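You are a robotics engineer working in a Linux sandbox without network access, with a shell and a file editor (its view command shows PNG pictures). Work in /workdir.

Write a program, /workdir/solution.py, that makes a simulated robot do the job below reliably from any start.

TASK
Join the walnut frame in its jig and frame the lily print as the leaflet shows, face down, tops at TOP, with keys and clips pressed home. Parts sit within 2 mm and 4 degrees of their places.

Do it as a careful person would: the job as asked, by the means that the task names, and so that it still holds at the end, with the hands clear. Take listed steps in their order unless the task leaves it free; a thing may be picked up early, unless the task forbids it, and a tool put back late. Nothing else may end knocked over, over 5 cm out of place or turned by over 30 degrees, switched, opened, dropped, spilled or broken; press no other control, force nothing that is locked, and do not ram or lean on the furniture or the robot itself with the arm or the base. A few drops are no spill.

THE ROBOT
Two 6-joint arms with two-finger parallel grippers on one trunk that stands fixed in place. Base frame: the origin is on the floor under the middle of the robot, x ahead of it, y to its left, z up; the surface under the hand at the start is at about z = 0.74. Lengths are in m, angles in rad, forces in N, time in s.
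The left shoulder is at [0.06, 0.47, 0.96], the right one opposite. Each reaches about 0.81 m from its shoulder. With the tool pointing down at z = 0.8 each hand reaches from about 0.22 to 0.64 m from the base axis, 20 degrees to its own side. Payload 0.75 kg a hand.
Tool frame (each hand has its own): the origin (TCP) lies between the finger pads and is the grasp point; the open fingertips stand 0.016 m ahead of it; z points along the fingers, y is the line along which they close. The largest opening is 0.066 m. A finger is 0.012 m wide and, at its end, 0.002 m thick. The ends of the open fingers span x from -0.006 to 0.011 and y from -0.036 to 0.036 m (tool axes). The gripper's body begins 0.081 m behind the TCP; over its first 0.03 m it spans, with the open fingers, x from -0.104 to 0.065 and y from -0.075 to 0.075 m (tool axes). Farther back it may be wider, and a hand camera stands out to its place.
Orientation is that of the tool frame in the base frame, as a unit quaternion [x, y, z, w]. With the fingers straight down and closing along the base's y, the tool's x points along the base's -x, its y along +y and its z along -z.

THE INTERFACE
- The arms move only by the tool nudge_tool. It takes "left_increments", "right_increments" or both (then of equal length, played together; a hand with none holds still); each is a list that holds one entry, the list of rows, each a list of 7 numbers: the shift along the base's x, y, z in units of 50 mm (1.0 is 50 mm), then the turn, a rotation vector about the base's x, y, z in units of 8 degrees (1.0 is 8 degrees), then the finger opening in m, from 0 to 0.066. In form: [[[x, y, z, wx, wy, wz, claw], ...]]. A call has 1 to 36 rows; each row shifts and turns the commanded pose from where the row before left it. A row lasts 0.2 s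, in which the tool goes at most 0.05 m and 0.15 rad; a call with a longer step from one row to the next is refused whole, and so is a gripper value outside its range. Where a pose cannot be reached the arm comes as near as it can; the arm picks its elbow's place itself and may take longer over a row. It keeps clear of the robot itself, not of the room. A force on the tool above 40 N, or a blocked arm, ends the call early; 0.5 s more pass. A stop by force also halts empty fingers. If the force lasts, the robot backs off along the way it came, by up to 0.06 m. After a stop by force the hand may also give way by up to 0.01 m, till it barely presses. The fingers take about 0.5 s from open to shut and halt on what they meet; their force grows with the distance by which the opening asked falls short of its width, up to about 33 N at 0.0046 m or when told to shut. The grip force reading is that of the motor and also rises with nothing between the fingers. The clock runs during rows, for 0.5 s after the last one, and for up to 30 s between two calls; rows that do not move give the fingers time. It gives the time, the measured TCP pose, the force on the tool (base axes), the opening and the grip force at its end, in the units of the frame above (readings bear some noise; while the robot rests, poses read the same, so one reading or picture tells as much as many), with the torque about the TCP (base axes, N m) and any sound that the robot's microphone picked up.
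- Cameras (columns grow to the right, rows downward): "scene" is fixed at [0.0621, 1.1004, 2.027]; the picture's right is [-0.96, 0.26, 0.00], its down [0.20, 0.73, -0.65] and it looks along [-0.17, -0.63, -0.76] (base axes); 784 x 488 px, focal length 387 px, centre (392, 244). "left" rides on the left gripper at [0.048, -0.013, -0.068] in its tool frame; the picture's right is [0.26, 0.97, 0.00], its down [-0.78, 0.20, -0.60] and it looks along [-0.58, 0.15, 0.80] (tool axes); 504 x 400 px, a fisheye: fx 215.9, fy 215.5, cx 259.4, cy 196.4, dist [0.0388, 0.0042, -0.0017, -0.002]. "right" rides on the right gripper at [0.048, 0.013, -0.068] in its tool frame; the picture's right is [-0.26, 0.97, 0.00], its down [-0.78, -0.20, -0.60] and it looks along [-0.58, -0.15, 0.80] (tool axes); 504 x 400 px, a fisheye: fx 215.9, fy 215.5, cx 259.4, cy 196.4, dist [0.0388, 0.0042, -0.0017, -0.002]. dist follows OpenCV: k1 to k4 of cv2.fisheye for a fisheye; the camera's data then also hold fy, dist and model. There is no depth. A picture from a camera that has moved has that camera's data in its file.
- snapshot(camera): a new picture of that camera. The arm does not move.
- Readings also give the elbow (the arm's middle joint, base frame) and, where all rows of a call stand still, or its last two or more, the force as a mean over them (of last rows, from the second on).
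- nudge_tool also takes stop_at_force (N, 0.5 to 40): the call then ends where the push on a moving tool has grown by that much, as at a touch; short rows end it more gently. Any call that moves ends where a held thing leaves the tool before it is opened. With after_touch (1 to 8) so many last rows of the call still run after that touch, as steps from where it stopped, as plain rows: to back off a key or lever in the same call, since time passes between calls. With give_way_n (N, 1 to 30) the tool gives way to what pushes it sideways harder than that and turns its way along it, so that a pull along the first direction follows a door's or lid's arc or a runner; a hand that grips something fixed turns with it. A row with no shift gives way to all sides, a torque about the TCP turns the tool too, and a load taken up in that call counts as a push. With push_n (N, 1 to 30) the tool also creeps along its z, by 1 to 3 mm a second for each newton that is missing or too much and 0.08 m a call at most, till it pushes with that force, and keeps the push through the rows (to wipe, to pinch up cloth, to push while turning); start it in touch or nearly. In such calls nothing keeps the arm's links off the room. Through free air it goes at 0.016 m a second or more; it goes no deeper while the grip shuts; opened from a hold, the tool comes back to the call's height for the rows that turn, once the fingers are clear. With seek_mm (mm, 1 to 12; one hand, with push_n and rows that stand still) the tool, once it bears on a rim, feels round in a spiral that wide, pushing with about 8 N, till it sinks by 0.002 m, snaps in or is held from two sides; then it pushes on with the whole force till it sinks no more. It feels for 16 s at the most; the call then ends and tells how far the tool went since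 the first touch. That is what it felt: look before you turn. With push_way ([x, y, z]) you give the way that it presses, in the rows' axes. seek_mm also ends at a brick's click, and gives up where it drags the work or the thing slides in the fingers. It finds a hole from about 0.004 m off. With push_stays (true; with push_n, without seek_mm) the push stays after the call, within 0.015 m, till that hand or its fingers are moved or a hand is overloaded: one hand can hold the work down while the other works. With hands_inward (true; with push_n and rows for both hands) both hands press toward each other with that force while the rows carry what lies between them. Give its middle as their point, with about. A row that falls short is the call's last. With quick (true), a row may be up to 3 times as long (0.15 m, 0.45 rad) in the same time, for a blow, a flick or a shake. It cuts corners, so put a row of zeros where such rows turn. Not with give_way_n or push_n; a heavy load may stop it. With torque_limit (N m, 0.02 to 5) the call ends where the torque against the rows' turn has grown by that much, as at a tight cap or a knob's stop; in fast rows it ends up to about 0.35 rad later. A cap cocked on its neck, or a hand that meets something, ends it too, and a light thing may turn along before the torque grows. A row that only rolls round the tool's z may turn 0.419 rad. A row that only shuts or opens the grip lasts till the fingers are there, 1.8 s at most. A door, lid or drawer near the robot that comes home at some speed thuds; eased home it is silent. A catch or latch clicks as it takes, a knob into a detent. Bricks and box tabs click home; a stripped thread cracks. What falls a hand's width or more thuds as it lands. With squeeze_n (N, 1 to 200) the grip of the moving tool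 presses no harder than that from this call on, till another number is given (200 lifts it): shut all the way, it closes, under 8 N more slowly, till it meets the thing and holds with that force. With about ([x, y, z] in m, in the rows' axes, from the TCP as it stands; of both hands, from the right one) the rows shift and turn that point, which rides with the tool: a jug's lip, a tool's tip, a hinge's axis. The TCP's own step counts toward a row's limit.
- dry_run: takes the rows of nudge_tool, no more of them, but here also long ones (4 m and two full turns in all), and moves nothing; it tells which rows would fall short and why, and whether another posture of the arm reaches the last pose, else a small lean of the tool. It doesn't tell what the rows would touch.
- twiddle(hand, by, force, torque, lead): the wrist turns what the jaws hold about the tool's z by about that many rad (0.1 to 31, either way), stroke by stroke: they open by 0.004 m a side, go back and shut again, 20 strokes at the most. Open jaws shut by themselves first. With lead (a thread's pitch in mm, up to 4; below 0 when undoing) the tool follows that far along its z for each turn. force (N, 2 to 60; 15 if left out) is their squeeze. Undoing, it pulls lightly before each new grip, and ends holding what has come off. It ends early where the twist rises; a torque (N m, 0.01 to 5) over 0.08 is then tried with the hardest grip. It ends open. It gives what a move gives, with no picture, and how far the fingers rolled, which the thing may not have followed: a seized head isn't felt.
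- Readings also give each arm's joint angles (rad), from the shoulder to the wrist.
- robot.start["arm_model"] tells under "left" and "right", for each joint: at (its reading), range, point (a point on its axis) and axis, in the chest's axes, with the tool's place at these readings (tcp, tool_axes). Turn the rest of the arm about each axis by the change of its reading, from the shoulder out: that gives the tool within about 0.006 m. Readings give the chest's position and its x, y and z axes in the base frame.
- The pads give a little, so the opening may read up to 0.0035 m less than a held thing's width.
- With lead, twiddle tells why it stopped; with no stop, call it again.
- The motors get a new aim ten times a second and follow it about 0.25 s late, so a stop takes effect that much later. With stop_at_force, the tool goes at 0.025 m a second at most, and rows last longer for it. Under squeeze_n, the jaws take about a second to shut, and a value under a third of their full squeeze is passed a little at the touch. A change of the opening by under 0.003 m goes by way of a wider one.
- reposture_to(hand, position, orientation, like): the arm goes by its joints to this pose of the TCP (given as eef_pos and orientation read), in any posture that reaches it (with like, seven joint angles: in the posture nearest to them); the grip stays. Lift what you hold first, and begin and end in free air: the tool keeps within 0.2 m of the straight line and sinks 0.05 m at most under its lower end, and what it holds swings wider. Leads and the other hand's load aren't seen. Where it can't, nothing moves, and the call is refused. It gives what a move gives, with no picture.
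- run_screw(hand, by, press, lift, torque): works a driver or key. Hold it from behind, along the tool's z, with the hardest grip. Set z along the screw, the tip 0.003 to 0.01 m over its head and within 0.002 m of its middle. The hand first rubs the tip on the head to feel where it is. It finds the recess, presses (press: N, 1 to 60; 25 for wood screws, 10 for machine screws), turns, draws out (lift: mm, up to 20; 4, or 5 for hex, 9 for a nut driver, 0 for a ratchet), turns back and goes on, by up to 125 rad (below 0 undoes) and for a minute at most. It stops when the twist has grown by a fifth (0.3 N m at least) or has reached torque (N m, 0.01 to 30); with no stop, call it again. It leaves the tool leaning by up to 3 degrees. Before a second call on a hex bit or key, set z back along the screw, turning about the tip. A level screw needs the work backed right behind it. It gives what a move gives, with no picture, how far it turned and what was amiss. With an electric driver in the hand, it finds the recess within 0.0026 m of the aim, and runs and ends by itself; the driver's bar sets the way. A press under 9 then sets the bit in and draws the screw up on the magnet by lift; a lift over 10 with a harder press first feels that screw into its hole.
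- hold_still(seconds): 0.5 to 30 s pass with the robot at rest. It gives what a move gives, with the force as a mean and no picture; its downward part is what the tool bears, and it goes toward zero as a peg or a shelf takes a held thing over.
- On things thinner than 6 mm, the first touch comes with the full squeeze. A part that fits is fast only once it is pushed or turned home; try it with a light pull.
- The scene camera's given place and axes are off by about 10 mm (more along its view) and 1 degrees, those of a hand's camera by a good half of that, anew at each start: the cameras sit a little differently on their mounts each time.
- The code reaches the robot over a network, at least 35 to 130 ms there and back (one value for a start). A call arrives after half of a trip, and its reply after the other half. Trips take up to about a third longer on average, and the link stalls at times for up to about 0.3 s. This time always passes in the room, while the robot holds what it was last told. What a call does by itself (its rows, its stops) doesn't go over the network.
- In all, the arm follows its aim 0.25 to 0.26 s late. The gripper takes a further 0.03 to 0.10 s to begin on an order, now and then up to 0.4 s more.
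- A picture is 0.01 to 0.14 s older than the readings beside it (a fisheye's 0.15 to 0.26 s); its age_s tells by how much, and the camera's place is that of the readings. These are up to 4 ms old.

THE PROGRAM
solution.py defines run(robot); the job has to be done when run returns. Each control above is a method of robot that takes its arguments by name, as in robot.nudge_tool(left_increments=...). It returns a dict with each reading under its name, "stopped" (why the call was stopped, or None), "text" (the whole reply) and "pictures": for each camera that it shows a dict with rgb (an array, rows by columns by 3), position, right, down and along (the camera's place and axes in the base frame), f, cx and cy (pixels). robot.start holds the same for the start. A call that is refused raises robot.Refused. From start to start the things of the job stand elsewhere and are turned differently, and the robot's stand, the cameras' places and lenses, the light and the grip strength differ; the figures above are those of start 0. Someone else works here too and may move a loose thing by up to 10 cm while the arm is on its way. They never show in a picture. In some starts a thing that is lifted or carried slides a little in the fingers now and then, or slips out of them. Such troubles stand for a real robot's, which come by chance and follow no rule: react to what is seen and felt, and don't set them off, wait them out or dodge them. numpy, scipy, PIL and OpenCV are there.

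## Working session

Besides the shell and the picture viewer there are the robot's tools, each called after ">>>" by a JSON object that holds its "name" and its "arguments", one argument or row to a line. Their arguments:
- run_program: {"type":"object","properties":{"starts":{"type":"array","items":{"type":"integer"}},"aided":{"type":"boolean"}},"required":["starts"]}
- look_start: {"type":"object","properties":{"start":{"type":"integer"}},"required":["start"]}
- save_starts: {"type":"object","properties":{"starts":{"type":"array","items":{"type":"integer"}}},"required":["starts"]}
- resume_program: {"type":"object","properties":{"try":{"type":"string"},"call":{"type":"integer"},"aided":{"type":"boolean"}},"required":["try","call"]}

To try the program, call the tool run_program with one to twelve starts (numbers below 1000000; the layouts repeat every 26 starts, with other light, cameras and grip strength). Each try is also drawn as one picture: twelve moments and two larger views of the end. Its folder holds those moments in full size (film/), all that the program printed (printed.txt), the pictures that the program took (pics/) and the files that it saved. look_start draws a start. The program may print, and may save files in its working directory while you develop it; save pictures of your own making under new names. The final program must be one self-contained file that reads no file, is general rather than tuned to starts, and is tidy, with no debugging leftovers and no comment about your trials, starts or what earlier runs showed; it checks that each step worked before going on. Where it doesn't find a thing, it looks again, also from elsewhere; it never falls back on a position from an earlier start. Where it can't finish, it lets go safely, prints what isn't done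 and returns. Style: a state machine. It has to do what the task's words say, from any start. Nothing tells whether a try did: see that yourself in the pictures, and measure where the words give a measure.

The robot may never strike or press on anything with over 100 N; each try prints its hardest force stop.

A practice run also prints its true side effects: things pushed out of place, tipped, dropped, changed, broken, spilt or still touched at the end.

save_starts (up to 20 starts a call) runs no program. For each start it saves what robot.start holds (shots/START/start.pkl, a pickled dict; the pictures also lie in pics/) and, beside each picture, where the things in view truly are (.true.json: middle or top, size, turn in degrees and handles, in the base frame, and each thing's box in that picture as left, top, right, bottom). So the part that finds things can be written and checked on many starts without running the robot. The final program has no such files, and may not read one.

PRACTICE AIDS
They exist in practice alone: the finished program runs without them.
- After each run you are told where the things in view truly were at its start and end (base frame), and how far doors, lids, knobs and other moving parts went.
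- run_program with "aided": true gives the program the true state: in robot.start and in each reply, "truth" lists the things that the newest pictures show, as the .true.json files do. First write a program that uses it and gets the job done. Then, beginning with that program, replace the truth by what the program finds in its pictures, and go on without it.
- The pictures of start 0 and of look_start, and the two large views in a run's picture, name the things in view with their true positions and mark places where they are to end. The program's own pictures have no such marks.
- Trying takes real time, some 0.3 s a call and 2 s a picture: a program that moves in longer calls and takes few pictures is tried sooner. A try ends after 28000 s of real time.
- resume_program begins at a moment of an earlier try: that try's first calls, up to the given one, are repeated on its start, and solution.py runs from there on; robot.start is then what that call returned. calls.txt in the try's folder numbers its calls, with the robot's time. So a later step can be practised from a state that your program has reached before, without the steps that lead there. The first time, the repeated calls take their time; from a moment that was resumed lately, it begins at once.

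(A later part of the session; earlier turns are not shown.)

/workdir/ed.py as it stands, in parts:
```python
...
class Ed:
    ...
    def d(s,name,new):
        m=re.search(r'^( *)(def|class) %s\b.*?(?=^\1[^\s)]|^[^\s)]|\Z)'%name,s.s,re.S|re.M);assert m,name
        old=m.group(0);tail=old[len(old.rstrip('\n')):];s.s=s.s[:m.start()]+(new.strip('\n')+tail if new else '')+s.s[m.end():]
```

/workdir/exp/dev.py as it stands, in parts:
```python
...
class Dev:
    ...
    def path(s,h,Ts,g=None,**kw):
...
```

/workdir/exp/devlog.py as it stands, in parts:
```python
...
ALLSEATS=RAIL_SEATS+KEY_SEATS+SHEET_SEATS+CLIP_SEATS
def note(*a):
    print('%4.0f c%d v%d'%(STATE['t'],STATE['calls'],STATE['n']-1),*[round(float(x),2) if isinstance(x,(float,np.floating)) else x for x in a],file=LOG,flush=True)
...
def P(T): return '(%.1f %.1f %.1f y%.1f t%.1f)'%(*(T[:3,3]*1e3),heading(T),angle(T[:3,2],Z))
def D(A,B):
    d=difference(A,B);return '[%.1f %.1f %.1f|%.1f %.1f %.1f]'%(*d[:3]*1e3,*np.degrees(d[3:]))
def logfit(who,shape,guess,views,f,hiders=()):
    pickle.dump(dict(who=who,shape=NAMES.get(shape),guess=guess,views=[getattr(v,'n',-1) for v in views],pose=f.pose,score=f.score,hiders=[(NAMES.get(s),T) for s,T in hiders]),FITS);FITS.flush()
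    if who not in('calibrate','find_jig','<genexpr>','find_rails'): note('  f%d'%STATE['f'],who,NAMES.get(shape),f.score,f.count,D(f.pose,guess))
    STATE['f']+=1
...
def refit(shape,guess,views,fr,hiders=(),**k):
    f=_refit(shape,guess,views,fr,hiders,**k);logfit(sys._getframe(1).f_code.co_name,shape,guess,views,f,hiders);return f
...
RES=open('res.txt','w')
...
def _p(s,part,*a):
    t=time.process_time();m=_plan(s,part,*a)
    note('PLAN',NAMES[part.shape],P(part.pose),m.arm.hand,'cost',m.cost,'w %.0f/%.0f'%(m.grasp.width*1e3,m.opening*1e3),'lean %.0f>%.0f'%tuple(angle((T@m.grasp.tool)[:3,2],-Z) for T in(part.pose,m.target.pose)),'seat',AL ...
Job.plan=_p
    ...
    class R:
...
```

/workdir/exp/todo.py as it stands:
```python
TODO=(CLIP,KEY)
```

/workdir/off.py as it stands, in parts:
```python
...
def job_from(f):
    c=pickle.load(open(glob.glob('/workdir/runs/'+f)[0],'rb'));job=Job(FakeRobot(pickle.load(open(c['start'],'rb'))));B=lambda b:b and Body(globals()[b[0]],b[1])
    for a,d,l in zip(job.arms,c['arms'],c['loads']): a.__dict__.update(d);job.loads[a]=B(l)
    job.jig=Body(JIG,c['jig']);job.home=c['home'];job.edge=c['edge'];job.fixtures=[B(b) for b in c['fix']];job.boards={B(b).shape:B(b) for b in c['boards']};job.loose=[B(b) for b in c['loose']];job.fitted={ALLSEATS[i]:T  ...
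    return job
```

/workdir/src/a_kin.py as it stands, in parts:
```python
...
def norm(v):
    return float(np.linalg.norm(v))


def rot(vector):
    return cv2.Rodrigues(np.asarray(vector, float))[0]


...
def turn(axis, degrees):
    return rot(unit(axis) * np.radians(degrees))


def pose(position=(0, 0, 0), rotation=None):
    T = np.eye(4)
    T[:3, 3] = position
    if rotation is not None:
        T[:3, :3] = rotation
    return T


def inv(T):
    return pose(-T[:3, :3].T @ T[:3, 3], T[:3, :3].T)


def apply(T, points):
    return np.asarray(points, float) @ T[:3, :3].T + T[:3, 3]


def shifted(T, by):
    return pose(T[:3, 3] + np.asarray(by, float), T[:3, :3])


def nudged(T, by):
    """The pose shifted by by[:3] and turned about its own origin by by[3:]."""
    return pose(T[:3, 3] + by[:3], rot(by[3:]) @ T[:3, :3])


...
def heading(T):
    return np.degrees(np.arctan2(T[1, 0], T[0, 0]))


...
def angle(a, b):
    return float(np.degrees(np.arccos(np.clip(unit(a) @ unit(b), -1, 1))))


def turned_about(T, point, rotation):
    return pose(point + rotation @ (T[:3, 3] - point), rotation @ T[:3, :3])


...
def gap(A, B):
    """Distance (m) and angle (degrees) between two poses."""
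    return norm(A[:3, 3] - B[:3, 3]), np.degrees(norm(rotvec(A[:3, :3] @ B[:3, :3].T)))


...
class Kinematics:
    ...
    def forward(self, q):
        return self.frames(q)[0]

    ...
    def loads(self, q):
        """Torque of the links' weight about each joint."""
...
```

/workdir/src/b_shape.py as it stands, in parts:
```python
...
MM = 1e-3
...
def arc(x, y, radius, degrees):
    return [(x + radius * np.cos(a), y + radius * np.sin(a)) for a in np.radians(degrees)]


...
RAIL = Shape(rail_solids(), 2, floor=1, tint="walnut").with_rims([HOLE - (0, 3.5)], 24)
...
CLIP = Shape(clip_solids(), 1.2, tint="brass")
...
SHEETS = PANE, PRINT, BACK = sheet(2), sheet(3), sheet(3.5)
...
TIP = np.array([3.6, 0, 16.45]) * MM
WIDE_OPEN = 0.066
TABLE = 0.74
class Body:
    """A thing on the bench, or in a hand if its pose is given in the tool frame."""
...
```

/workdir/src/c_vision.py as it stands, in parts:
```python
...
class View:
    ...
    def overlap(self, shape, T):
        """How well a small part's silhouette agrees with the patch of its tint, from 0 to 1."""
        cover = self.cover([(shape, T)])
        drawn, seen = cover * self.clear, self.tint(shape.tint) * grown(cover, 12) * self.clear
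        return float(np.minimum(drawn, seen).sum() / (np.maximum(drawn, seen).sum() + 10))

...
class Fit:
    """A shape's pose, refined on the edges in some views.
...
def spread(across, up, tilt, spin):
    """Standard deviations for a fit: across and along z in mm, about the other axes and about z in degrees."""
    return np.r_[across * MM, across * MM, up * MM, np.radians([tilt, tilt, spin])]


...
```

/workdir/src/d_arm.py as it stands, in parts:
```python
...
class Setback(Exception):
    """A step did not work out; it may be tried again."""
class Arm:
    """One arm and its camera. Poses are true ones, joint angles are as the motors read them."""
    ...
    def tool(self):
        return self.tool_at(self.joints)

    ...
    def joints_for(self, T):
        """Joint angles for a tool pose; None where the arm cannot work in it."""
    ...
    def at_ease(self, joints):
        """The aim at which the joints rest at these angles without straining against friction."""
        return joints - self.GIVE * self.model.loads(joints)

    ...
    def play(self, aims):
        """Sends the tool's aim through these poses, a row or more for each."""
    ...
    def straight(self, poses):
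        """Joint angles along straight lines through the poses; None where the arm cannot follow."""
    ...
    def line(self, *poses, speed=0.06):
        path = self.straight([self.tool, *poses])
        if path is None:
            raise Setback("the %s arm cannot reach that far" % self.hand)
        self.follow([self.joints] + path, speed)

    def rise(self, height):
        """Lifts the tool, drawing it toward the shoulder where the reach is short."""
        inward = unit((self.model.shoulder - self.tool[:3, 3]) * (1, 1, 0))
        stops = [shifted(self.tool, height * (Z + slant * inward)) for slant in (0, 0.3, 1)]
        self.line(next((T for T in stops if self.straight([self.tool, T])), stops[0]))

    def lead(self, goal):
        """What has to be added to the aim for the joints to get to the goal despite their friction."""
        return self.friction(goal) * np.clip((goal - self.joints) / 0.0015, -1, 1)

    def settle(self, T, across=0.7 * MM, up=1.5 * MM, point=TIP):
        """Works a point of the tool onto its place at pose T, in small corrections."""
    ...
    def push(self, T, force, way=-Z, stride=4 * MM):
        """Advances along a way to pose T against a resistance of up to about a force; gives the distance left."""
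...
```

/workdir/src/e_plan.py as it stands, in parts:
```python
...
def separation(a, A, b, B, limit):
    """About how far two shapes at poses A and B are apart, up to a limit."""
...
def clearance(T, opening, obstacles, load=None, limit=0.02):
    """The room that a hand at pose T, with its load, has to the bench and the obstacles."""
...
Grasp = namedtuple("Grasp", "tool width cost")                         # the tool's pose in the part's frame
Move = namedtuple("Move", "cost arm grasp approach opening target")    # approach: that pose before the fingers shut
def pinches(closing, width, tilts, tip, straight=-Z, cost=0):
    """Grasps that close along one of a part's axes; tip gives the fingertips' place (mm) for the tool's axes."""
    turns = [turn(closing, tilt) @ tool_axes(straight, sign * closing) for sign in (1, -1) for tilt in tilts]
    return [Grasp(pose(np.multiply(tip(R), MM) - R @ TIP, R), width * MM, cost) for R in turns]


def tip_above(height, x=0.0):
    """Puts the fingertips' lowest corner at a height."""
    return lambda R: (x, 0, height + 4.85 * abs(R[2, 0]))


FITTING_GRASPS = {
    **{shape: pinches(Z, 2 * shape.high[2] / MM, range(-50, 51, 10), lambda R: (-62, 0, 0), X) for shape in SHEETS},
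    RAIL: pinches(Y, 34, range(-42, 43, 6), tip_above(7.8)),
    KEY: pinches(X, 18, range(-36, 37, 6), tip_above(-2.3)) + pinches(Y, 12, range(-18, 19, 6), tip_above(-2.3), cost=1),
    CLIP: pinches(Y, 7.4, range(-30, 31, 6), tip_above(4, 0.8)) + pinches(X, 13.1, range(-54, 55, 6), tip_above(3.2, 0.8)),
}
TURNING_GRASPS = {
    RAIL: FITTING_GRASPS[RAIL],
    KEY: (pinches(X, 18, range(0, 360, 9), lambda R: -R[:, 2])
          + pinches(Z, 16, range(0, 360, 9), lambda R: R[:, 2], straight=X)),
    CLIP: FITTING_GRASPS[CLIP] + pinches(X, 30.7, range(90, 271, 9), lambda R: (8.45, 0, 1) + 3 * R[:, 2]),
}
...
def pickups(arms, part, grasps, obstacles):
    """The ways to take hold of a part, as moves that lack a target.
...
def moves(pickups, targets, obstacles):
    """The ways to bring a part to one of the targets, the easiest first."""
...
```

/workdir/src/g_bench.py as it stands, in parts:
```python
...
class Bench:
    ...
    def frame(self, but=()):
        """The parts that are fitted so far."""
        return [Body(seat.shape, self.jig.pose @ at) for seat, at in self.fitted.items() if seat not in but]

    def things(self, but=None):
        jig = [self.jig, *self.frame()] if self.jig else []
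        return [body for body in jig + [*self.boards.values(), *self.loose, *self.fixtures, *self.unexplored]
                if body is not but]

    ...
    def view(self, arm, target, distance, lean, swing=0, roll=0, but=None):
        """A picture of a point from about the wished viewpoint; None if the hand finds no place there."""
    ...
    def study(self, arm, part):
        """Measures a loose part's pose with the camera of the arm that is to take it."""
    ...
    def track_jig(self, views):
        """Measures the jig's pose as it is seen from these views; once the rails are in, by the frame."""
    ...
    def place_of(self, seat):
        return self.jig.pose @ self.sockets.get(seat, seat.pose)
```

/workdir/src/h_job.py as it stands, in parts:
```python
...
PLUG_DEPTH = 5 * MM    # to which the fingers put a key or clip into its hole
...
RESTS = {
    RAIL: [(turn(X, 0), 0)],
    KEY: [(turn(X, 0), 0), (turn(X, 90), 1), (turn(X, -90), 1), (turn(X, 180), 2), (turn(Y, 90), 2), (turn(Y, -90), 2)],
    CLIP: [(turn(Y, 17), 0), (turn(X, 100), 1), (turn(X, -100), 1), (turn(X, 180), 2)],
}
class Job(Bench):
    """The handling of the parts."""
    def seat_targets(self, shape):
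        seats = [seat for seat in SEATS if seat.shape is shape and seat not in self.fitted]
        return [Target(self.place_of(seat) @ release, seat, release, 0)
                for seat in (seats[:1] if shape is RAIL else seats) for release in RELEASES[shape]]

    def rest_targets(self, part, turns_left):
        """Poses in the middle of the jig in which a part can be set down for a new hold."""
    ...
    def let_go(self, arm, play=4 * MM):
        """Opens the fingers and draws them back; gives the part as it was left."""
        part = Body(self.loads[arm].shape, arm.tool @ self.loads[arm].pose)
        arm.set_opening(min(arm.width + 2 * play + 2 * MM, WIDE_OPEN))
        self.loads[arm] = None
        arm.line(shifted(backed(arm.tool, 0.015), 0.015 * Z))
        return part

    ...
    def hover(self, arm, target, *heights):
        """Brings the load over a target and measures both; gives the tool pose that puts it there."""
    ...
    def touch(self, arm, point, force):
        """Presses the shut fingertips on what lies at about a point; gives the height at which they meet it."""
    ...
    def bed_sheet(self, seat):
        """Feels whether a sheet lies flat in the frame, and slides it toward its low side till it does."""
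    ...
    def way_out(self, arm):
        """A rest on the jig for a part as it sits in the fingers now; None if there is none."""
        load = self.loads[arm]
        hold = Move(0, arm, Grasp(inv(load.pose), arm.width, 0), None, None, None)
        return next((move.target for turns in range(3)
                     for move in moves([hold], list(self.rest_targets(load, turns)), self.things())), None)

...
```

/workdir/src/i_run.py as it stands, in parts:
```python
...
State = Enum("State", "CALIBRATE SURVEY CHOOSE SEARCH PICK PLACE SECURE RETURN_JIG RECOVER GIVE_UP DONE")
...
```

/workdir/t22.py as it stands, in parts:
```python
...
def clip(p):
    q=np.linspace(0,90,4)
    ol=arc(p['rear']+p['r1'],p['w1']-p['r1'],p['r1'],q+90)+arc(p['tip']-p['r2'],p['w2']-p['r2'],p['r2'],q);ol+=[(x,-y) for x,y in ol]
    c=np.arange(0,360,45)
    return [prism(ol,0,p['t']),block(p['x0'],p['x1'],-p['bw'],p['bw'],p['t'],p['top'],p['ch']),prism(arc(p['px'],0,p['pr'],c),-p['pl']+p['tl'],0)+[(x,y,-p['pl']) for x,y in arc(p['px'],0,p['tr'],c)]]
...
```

```bash
cd /workdir && cat > /tmp/p.py <<'EOF'
import sys;sys.path.insert(0,'/workdir')
from ed import *
with Ed('d_arm.py') as e:
    e.r('''    def drag(self, by):''','''    def feel_in(self, T, offsets, depth):
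        """Bears down lightly at one offset from pose T after another; tells whether it sank to within a depth of T."""
        trim = np.zeros(3)
        for offset in offsets:
            aim = shifted(T, (*offset, max((self.tool - T)[2, 3] - 3 * MM, 0)))
            goal = self.joints_for(aim)
            if (self.tool - T)[2, 3] < depth or goal is None:
                break
            ease = self.at_ease(goal)
            self.play([shifted(self.model.forward(q), trim) for q in (ease + 0.85 * self.lead(goal), ease)])
            trim[:2] = np.clip(trim + 0.4 * (aim - self.tool)[:3, 3], -3 * MM, 3 * MM)[:2]
        return (self.tool - T)[2, 3] < depth

    def drag(self, by):''')
with Ed('e_plan.py') as e:
    e.r('''    CLIP: pinches(Y, 7.4, range(-30, 31, 6), tip_above(4, 0.8)) + pinches(X, 13.1, range(-54, 55, 6), tip_above(3.2, 0.8)),''',
'''    CLIP: (pinches(Y, 7.4, range(-42, 43, 6), tip_above(4.6, 0.8))
           + pinches(X, 13.1, range(-42, 43, 6), tip_above(3.8, 0.8), cost=0.8)),''')
    e.r('''    CLIP: FITTING_GRASPS[CLIP] + pinches(X, 30.7, range(90, 271, 9), lambda R: (8.45, 0, 1) + 3 * R[:, 2]),''',
'''    CLIP: (FITTING_GRASPS[CLIP]
           + pinches(X, 13.1, (-58, -54, -50, 50, 54, 58), lambda R: (0.8, -R[1, 2], 7))
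           + pinches(X, 30.7, range(90, 271, 9), lambda R: (8.45, 0, 1) + 3 * R[:, 2])),''')
with Ed('g_bench.py') as e:
    e.d('track_load','''
    def track_load(self, arm, view):
        """Measures how a part sits in the fingers, in which it may have slid and turned."""
        load, axes = self.loads[arm], view.tool[:3, :3]
        guess = view.tool @ load.pose

        def slides(shifts, turns):
            return [np.r_[axes @ (x, 0, z) * MM, axes @ (*by, 0)] for x, z in shifts for by in turns]

        if load.shape is RAIL:
            nudges = slides(((0, 0), (0, 4), (-4, 0), (4, 2), (0, 9), (-8, 2), (8, 2)),
                            ((0, 0), (0, -0.15), (0, 0.15), (-0.15, 0), (0.15, 0)))
            fit = refit(RAIL, guess, [view], np.r_[5 * MM, 0.5 * MM, 3 * MM, np.radians([4, 12, 2])], good=0.8,
                        nudges=nudges[1:], axes=view.tool)
            seen = fit.score > 0.3
        else:
            freedom = np.r_[1.5 * MM, 0.15 * MM, 0.5 * MM, np.radians([0.2, 2, 0.2])]
            fits = [Fit(load.shape, nudged(guess, by), [view], freedom, (5, 4, 3, 2, 1.5), tint=load.shape.tint, axes=view.tool)
                    for by in slides(product((0, -4, 4), (0, 3.5)), ((0, 0), (0, -0.3), (0, 0.3)))]
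            fit = max(fits, key=lambda fit: view.overlap(load.shape, fit.pose) + 0.3 * fit.score
                      - np.dot(gap(fit.pose, guess), (20, 0.002)))
            seen = view.overlap(load.shape, fit.pose) > 0.4
        if not seen:
            raise Setback("a part is not in the fingers as it should be")
        load.pose = inv(view.tool) @ fit.pose
''')
    e.r('''            raise Setback("a part is not where it was")
        part.pose = fit.pose
''','''            raise Setback("a part is not where it was")
        part.pose = fit.pose
        return views
''')
    e.r('''    def nearer_arm(self, point):''','''    def grounded(self, part):
        """The part, set onto what it lies on if it was measured a little above or within that."""
        room = min([apply(part.pose, part.shape.vertices)[:, 2].min() - TABLE]
                   + [separation(*part, *body, 4 * MM) for body in self.things(part)])
        return Body(part.shape, shifted(part.pose, -room * Z if abs(room) < 3.5 * MM else 0 * Z))

    def nearer_arm(self, point):''')
with Ed('h_job.py') as e:
    e.d('plan','''
    def plan(self, part):
        """The next move for a part: to its seat, or else to a rest from which it is nearer to that."""
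        shape, obstacles, seats = part.shape, self.things(part), self.seat_targets(part.shape)

        def holds(body, turns_left):
            grasps = [grasp for grasp in (TURNING_GRASPS if turns else FITTING_GRASPS)[shape]
                      if any(R[2] @ grasp.tool[:3, 2] < -0.5 for R, count in RESTS[shape] if count == turns_left)]
            return list(pickups(self.arms, body, grasps, obstacles))

        def to_seat(body):
            return next(moves(list(pickups(self.arms, body, FITTING_GRASPS[shape], obstacles)), seats, obstacles), None)

        lying = part if shape in SHEETS else self.grounded(part)
        direct = to_seat(lying)
        if direct and (direct.cost < 5.5 or shape is RAIL or shape in SHEETS):
            return direct
        if shape in SHEETS:
            raise Setback("there is no way to take hold of a sheet")
        turns = max(RESTS[shape], key=lambda rest: rest[0][2] @ part.pose[2, :3])[1]
        for turns_left in sorted({0, max(turns - 1, 0), turns}):
            options, tried = [direct] if direct else [], []
            for move in islice(moves(holds(lying, turns_left), list(self.rest_targets(part, turns_left)), obstacles), 400):
                if len(tried) < 12 and not any(gap(move.target.pose, T)[1] < 20 for T in tried):
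                    tried.append(move.target.pose)
                    rested = Body(shape, move.target.pose)
                    onward = holds(rested, turns_left - 1) if turns_left else [to_seat(rested)]
                    options += [move._replace(cost=0.5 * move.cost + step.cost + 2) for step in onward if step]
            if options:
                return min(options, key=lambda move: move.cost)
        raise Setback("there is no way to take hold of a part")
''')
    e.r("spread(3, 0.3, 1, 2), good=0.4)","spread(1, 0.6, 0.5, 1.5), good=0.4)")
    e.r('''        self.loads[arm] = load = Body(part.shape, inv(arm.tool) @ part.pose @ move.approach @ inv(grasp.tool))
        load.pose[1, 3] -= apply(load.pose, apply(grasp.tool, TIP))[1]
''','''        # The pads centre the part between them and turn its faces flat against theirs.
        held = inv(arm.tool) @ part.pose
        point = apply(held, apply(grasp.tool, TIP))
        held = turned_about(held, point, rot(np.cross(held[:3, :3] @ grasp.tool[:3, 1], Y)))
        self.loads[arm] = Body(part.shape, shifted(held, -point[1] * Y))
''')
    e.r('''        if clearance(shifted(T, 2.5 * MM * Z), arm.width, self.things(), limit=MM) < 0:''','''        if clearance(shifted(T, 2.5 * MM * Z), arm.width, self.things(), limit=MM) < 0 or not arm.straight([arm.tool, T]):''')
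    e.r("if gap(arm.tool, T)[0] < 0.06 and gap(arm.tool, T)[1] < 25:","if gap(arm.tool, T)[0] < 0.06 and gap(arm.tool, T)[1] < 25 and arm.straight([arm.tool, T]):")
    e.d('plug','''
    def plug(self, arm, target):
        """Sets a key or clip into its hole, feeling round for it if need be."""
        load = self.loads[arm]
        foot = Z * load.shape.low[2]
        for radius in (1.1 * MM, 2 * MM):
            T = self.hover(arm, target, 0.025)
            above = shifted(T, (PLUG_DEPTH + 3 * MM) * Z)
            arm.line(shifted(above, 5 * MM * Z), above, speed=0.03)
            arm.settle(above, 0.7 * MM, point=apply(load.pose, foot))
            if arm.feel_in(T, [(0, 0)] * 5 + arc(0, 0, radius, range(0, 720, 80)), PLUG_DEPTH - 2.8 * MM):
                if load.shape is CLIP:
                    arm.push(shifted(arm.tool, -0.01 * Z), 12)
                else:
                    arm.push(shifted(arm.tool, (T - arm.tool)[2, 3] * Z), 4)
                return self.let_go(arm)
            arm.rise(0.01)
        raise Setback("a part does not find its hole")
''')
    e.d('press_home','''
    def press_home(self, seat, snapped):
        """Looks whether a key or clip stands in its hole, and presses it home unless it has snapped in."""
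        arm, part = self.right, Body(seat.shape, self.place_of(seat))
        del self.fitted[seat]
        self.loose.insert(0, part)
        arm.opening = WIDE_OPEN
        self.track_jig(self.study(arm, part))
        place = self.place_of(seat)
        off = inv(place) @ part.pose
        if norm(apply(off, Z * seat.shape.low[2])[:2]) > 3 * MM or angle(off[:3, 2], Z) > 20:
            raise Setback("a part is not in its hole")
        if seat.shape is CLIP and abs(heading(off)) > 3.3:
            raise Setback("a clip is askew")
        self.loose.remove(part)
        self.fitted[seat] = inv(self.jig.pose) @ place
        if not snapped:
            snaps = arm.snaps
            proud = self.touch(arm, apply(place, Z * seat.shape.high[2]), 20)
            arm.rise(0.03)
            if proud > 1.8 * MM and arm.snaps == snaps or abs(proud) > 3.5 * MM:
                del self.fitted[seat]
                self.loose.insert(0, part)
                raise Setback("a part does not go home")
''')
    e.d('way_out','''
    def new_target(self, arm, seats):
        """Where the part can go as it sits in the fingers now: to one of the seats, or else to a rest on the jig."""
        load = self.loads[arm]
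        hold = Move(0, arm, Grasp(inv(load.pose), arm.width, 0), None, None, None)
        choices = [seats] + [list(self.rest_targets(load, turns)) for turns in range(3)]
        return next((move.target for targets in choices for move in moves([hold], targets, self.things())), None)
''')
with Ed('a_kin.py') as e: e.r("import product","import islice, product")
with Ed('i_run.py') as e:
    e.r('''        elif self.placings > 2 or not self.target:
            self.target = job.way_out(arm) if self.placings < 5 else None
''','''        elif self.placings > 4:
            self.target = None
        elif self.placings > 1 or not self.target:
            self.target = job.new_target(arm, job.seat_targets(shape) if self.placings < 3 else [])
''')
    e.r('''            (job.seat_rail if shape is RAIL''','''            snaps = arm.snaps
            (job.seat_rail if shape is RAIL''')
    e.r('''job.place_of(self.target.seat)
''','''job.place_of(self.target.seat)
            self.snapped = arm.snaps > snaps
''')
    e.r("self.attempts = self.searches = self.placings = 0\n","self.attempts = self.searches = self.placings = 0\n        self.snapped = False\n")
    e.d('secure','''
    def secure(self):
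        """Makes sure of the part that was put in last; if it is not right, it counts as loose again."""
        seat = next(seat for seat in self.job.fitted if seat not in self.secured)
        if seat.shape is RAIL:
            self.job.check_rail(seat)
        elif seat.shape in SHEETS:
            self.job.bed_sheet(seat)
        else:
            self.job.press_home(seat, self.snapped)
        self.secured.append(seat)
        self.attempts = self.searches = 0
        return State.CHOOSE
''')
with Ed('g_bench.py') as e:
    e.d('lies_in_seat','''
    def check_rail(self, seat):
        """Looks whether a rail lies flat in its place."""
        self.right.opening = WIDE_OPEN
        views = self.views(self.right, self.place_of(seat)[:3, 3], [(0.2, 25)])
        self.track_jig(views)
        place = self.place_of(seat)
        fit = Fit(RAIL, place, views, spread(3, 1e-3, 1e-3, 1), (4, 3, 2, 1.5, 1.5), [self.jig, *self.frame([seat])], RAIL.tint)
        if fit.score < 0.42 or gap(fit.pose, place)[0] > 4 * MM:
            del self.fitted[seat]
            self.loose.insert(0, Body(RAIL, fit.pose))
            raise Setback("a rail is not in its place")
''')
with Ed('exp/devlog.py') as e:
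    e.r("w.startswith(('track','check','lies'))","w.startswith(('check',))")
    e.r("""        r=s.reply;pickle""","""        if sys._getframe(1).f_code.co_name=='feel_in': l=sys._getframe(1).f_locals;print('feel',STATE['calls'],D(s.tool,l['T']),np.round(np.array(l['offset'])*1e3,1),s.force,file=RES,flush=True)
        r=s.reply;pickle""")
with Ed('exp/e12.py') as e:
    e.r("def _sb(",'''_tl=Job.track_load
def _tl2(s,arm,view):
    ld=s.loads[arm];g=view.tool@ld.pose
    try: _tl(s,arm,view)
    finally:
        if ld.shape is not RAIL:
            class f: pose=view.tool@ld.pose;score=view.overlap(ld.shape,pose);count=0
            logfit('track_load',ld.shape,g,[view],f)
Job.track_load=_tl2
_fe=Arm.feel_in
def _fe2(s,T,*a):
    c=STATE['calls'];r=_fe(s,T,*a);note('  feel',r,STATE['calls']-c,D(s.tool,T));return r
Arm.feel_in=_fe2
def _sb(''')
EOF
python3 /tmp/p.py; echo "TODO=(RAIL,KEY,PANE,PRINT,BACK,CLIP)" > exp/todo.py; ./mk.sh exp/e12.py exp/todo.py; cat > t42.py <<'EOF'
from off import *
job=job_from('025_start0/ck_BACK.pkl')
job.loose=[b for b in job.loose if b.shape is not CLIP]
def show(p):
    t=time.time()
    try:
        m=job.plan(p);print(P(p.pose),m.arm.hand,'%.1f'%m.cost,'w %.0f/%.0f'%(m.grasp.width*1e3,m.opening*1e3),'lean %.0f>%.0f'%tuple(angle((T@m.grasp.tool)[:3,2],-Z) for T in(p.pose,m.target.pose)),ALLSEATS.index(m.target.seat) if m.target.seat else P(m.target.pose),'%.1fs'%(time.time()-t));return m
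    except Setback as e: print(P(p.pose),e)
for k,yaw in((1,0),(1,90),(1,180),(1,270),(3,40),(0,60)):
    T=pose((.38,.25,0),turn(Z,yaw)@RESTS[CLIP][k][0]);T[2,3]=.751-apply(T,CLIP.vertices)[:,2].min()-.001
    p=Body(CLIP,T);print()
    for i in range(5):
        m=show(p)
        if not m or m.target.seat: break
        p=Body(CLIP,m.target.pose)
EOF
python3 t42.py
```

```text
(380.0 250.0 756.0 y0.0 t100.0) left 5.5 w 13/29 lean 42>60 (387.9 -76.6 787.1 y73.4 t17.0) 1.6s
(387.9 -76.6 787.1 y73.4 t17.0) right 0.5 w 7/23 lean 5>12 11 0.4s

(380.0 250.0 756.0 y90.0 t100.0) left 5.8 w 31/47 lean 8>8 (417.7 -34.3 786.0 y13.4 t100.0) 1.3s
(417.7 -34.3 786.0 y13.4 t100.0) right 5.0 w 13/29 lean 46>56 (433.9 -67.3 787.1 y-166.6 t17.0) 2.4s
(433.9 -67.3 787.1 y-166.6 t17.0) right 0.4 w 7/23 lean 11>6 14 0.3s

(380.0 250.0 756.0 y180.0 t100.0) left 5.4 w 13/29 lean 42>60 (387.9 -76.6 787.1 y73.4 t17.0) 1.6s
(387.9 -76.6 787.1 y73.4 t17.0) right 0.5 w 7/23 lean 5>12 11 0.3s

(380.0 250.0 756.0 y-90.0 t100.0) left 6.1 w 13/17 lean 42>60 (417.0 -71.3 787.1 y13.4 t17.0) 1.4s
(417.0 -71.3 787.1 y13.4 t17.0) right 0.6 w 7/23 lean 5>12 11 0.2s

(380.0 250.0 761.1 y40.0 t180.0) left 5.8 w 31/41 lean 45>35 (433.2 -65.4 786.0 y-166.6 t100.0) 1.3s
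(433.2 -65.4 786.0 y-166.6 t100.0) right 5.0 w 13/29 lean 50>52 (427.9 -61.0 787.1 y-106.6 t17.0) 2.4s
(427.9 -61.0 787.1 y-106.6 t17.0) right 0.4 w 7/23 lean 11>6 14 0.3s

(380.0 250.0 757.1 y60.0 t17.0) left 0.7 w 7/23 lean 1>18 12 0.3s
```

```bash
cd /workdir && ls && wc -l src/*.py && cat exp/todo.py && cat mk.sh && ls runs | tail -20
```

```text
__pycache__
cal.pkl
cal2.pkl
cal3.pkl
clipposes.pkl
ed.py
exp
fitfing.py
keyposes.pkl
lay.py
lay2.py
lay3.py
mk.sh
mounts.pkl
off.py
pics
runs
sf.py
shapefit.py
sheet.py
shots
solution.py
src
start0
t1.py
t10.py
t11.py
t12.py
t13.py
t14.py
t15.py
t16.py
t17.py
t18.py
t19.py
t2.py
t20.py
t21.py
t22.py
t23.py
t24.py
t25.py
t26.py
t27.py
t28.py
t29.py
t3.py
t30.py
t31.py
t32.py
t33.py
t34.py
t35.py
t36.py
t37.py
t38.py
t39.py
t4.py
t40.py
t41.py
t42.py
t5.py
t6.py
t7.py
t8.py
t9.py
tools.py
tr.py
v
   164 src/a_kin.py
   215 src/b_shape.py
   342 src/c_vision.py
   265 src/d_arm.py
   172 src/e_plan.py
   186 src/f_find.py
   305 src/g_bench.py
   351 src/h_job.py
   163 src/i_run.py
  2163 total
TODO=(RAIL,KEY,PANE,PRINT,BACK,CLIP)
#!/bin/bash
cd /workdir; cat src/*.py exp/devlog.py "$@" > solution.py; python3 -m py_compile solution.py
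014_start0
014_start3
014_start7
015_start0
015_start3
015_start7
016_start0
016_start5
017_start0
017_start5
018_start0
019_start0
020_start0
020_start5
021_start0
022_start0
023_start0
024_start0
025_start0
026_start0
```

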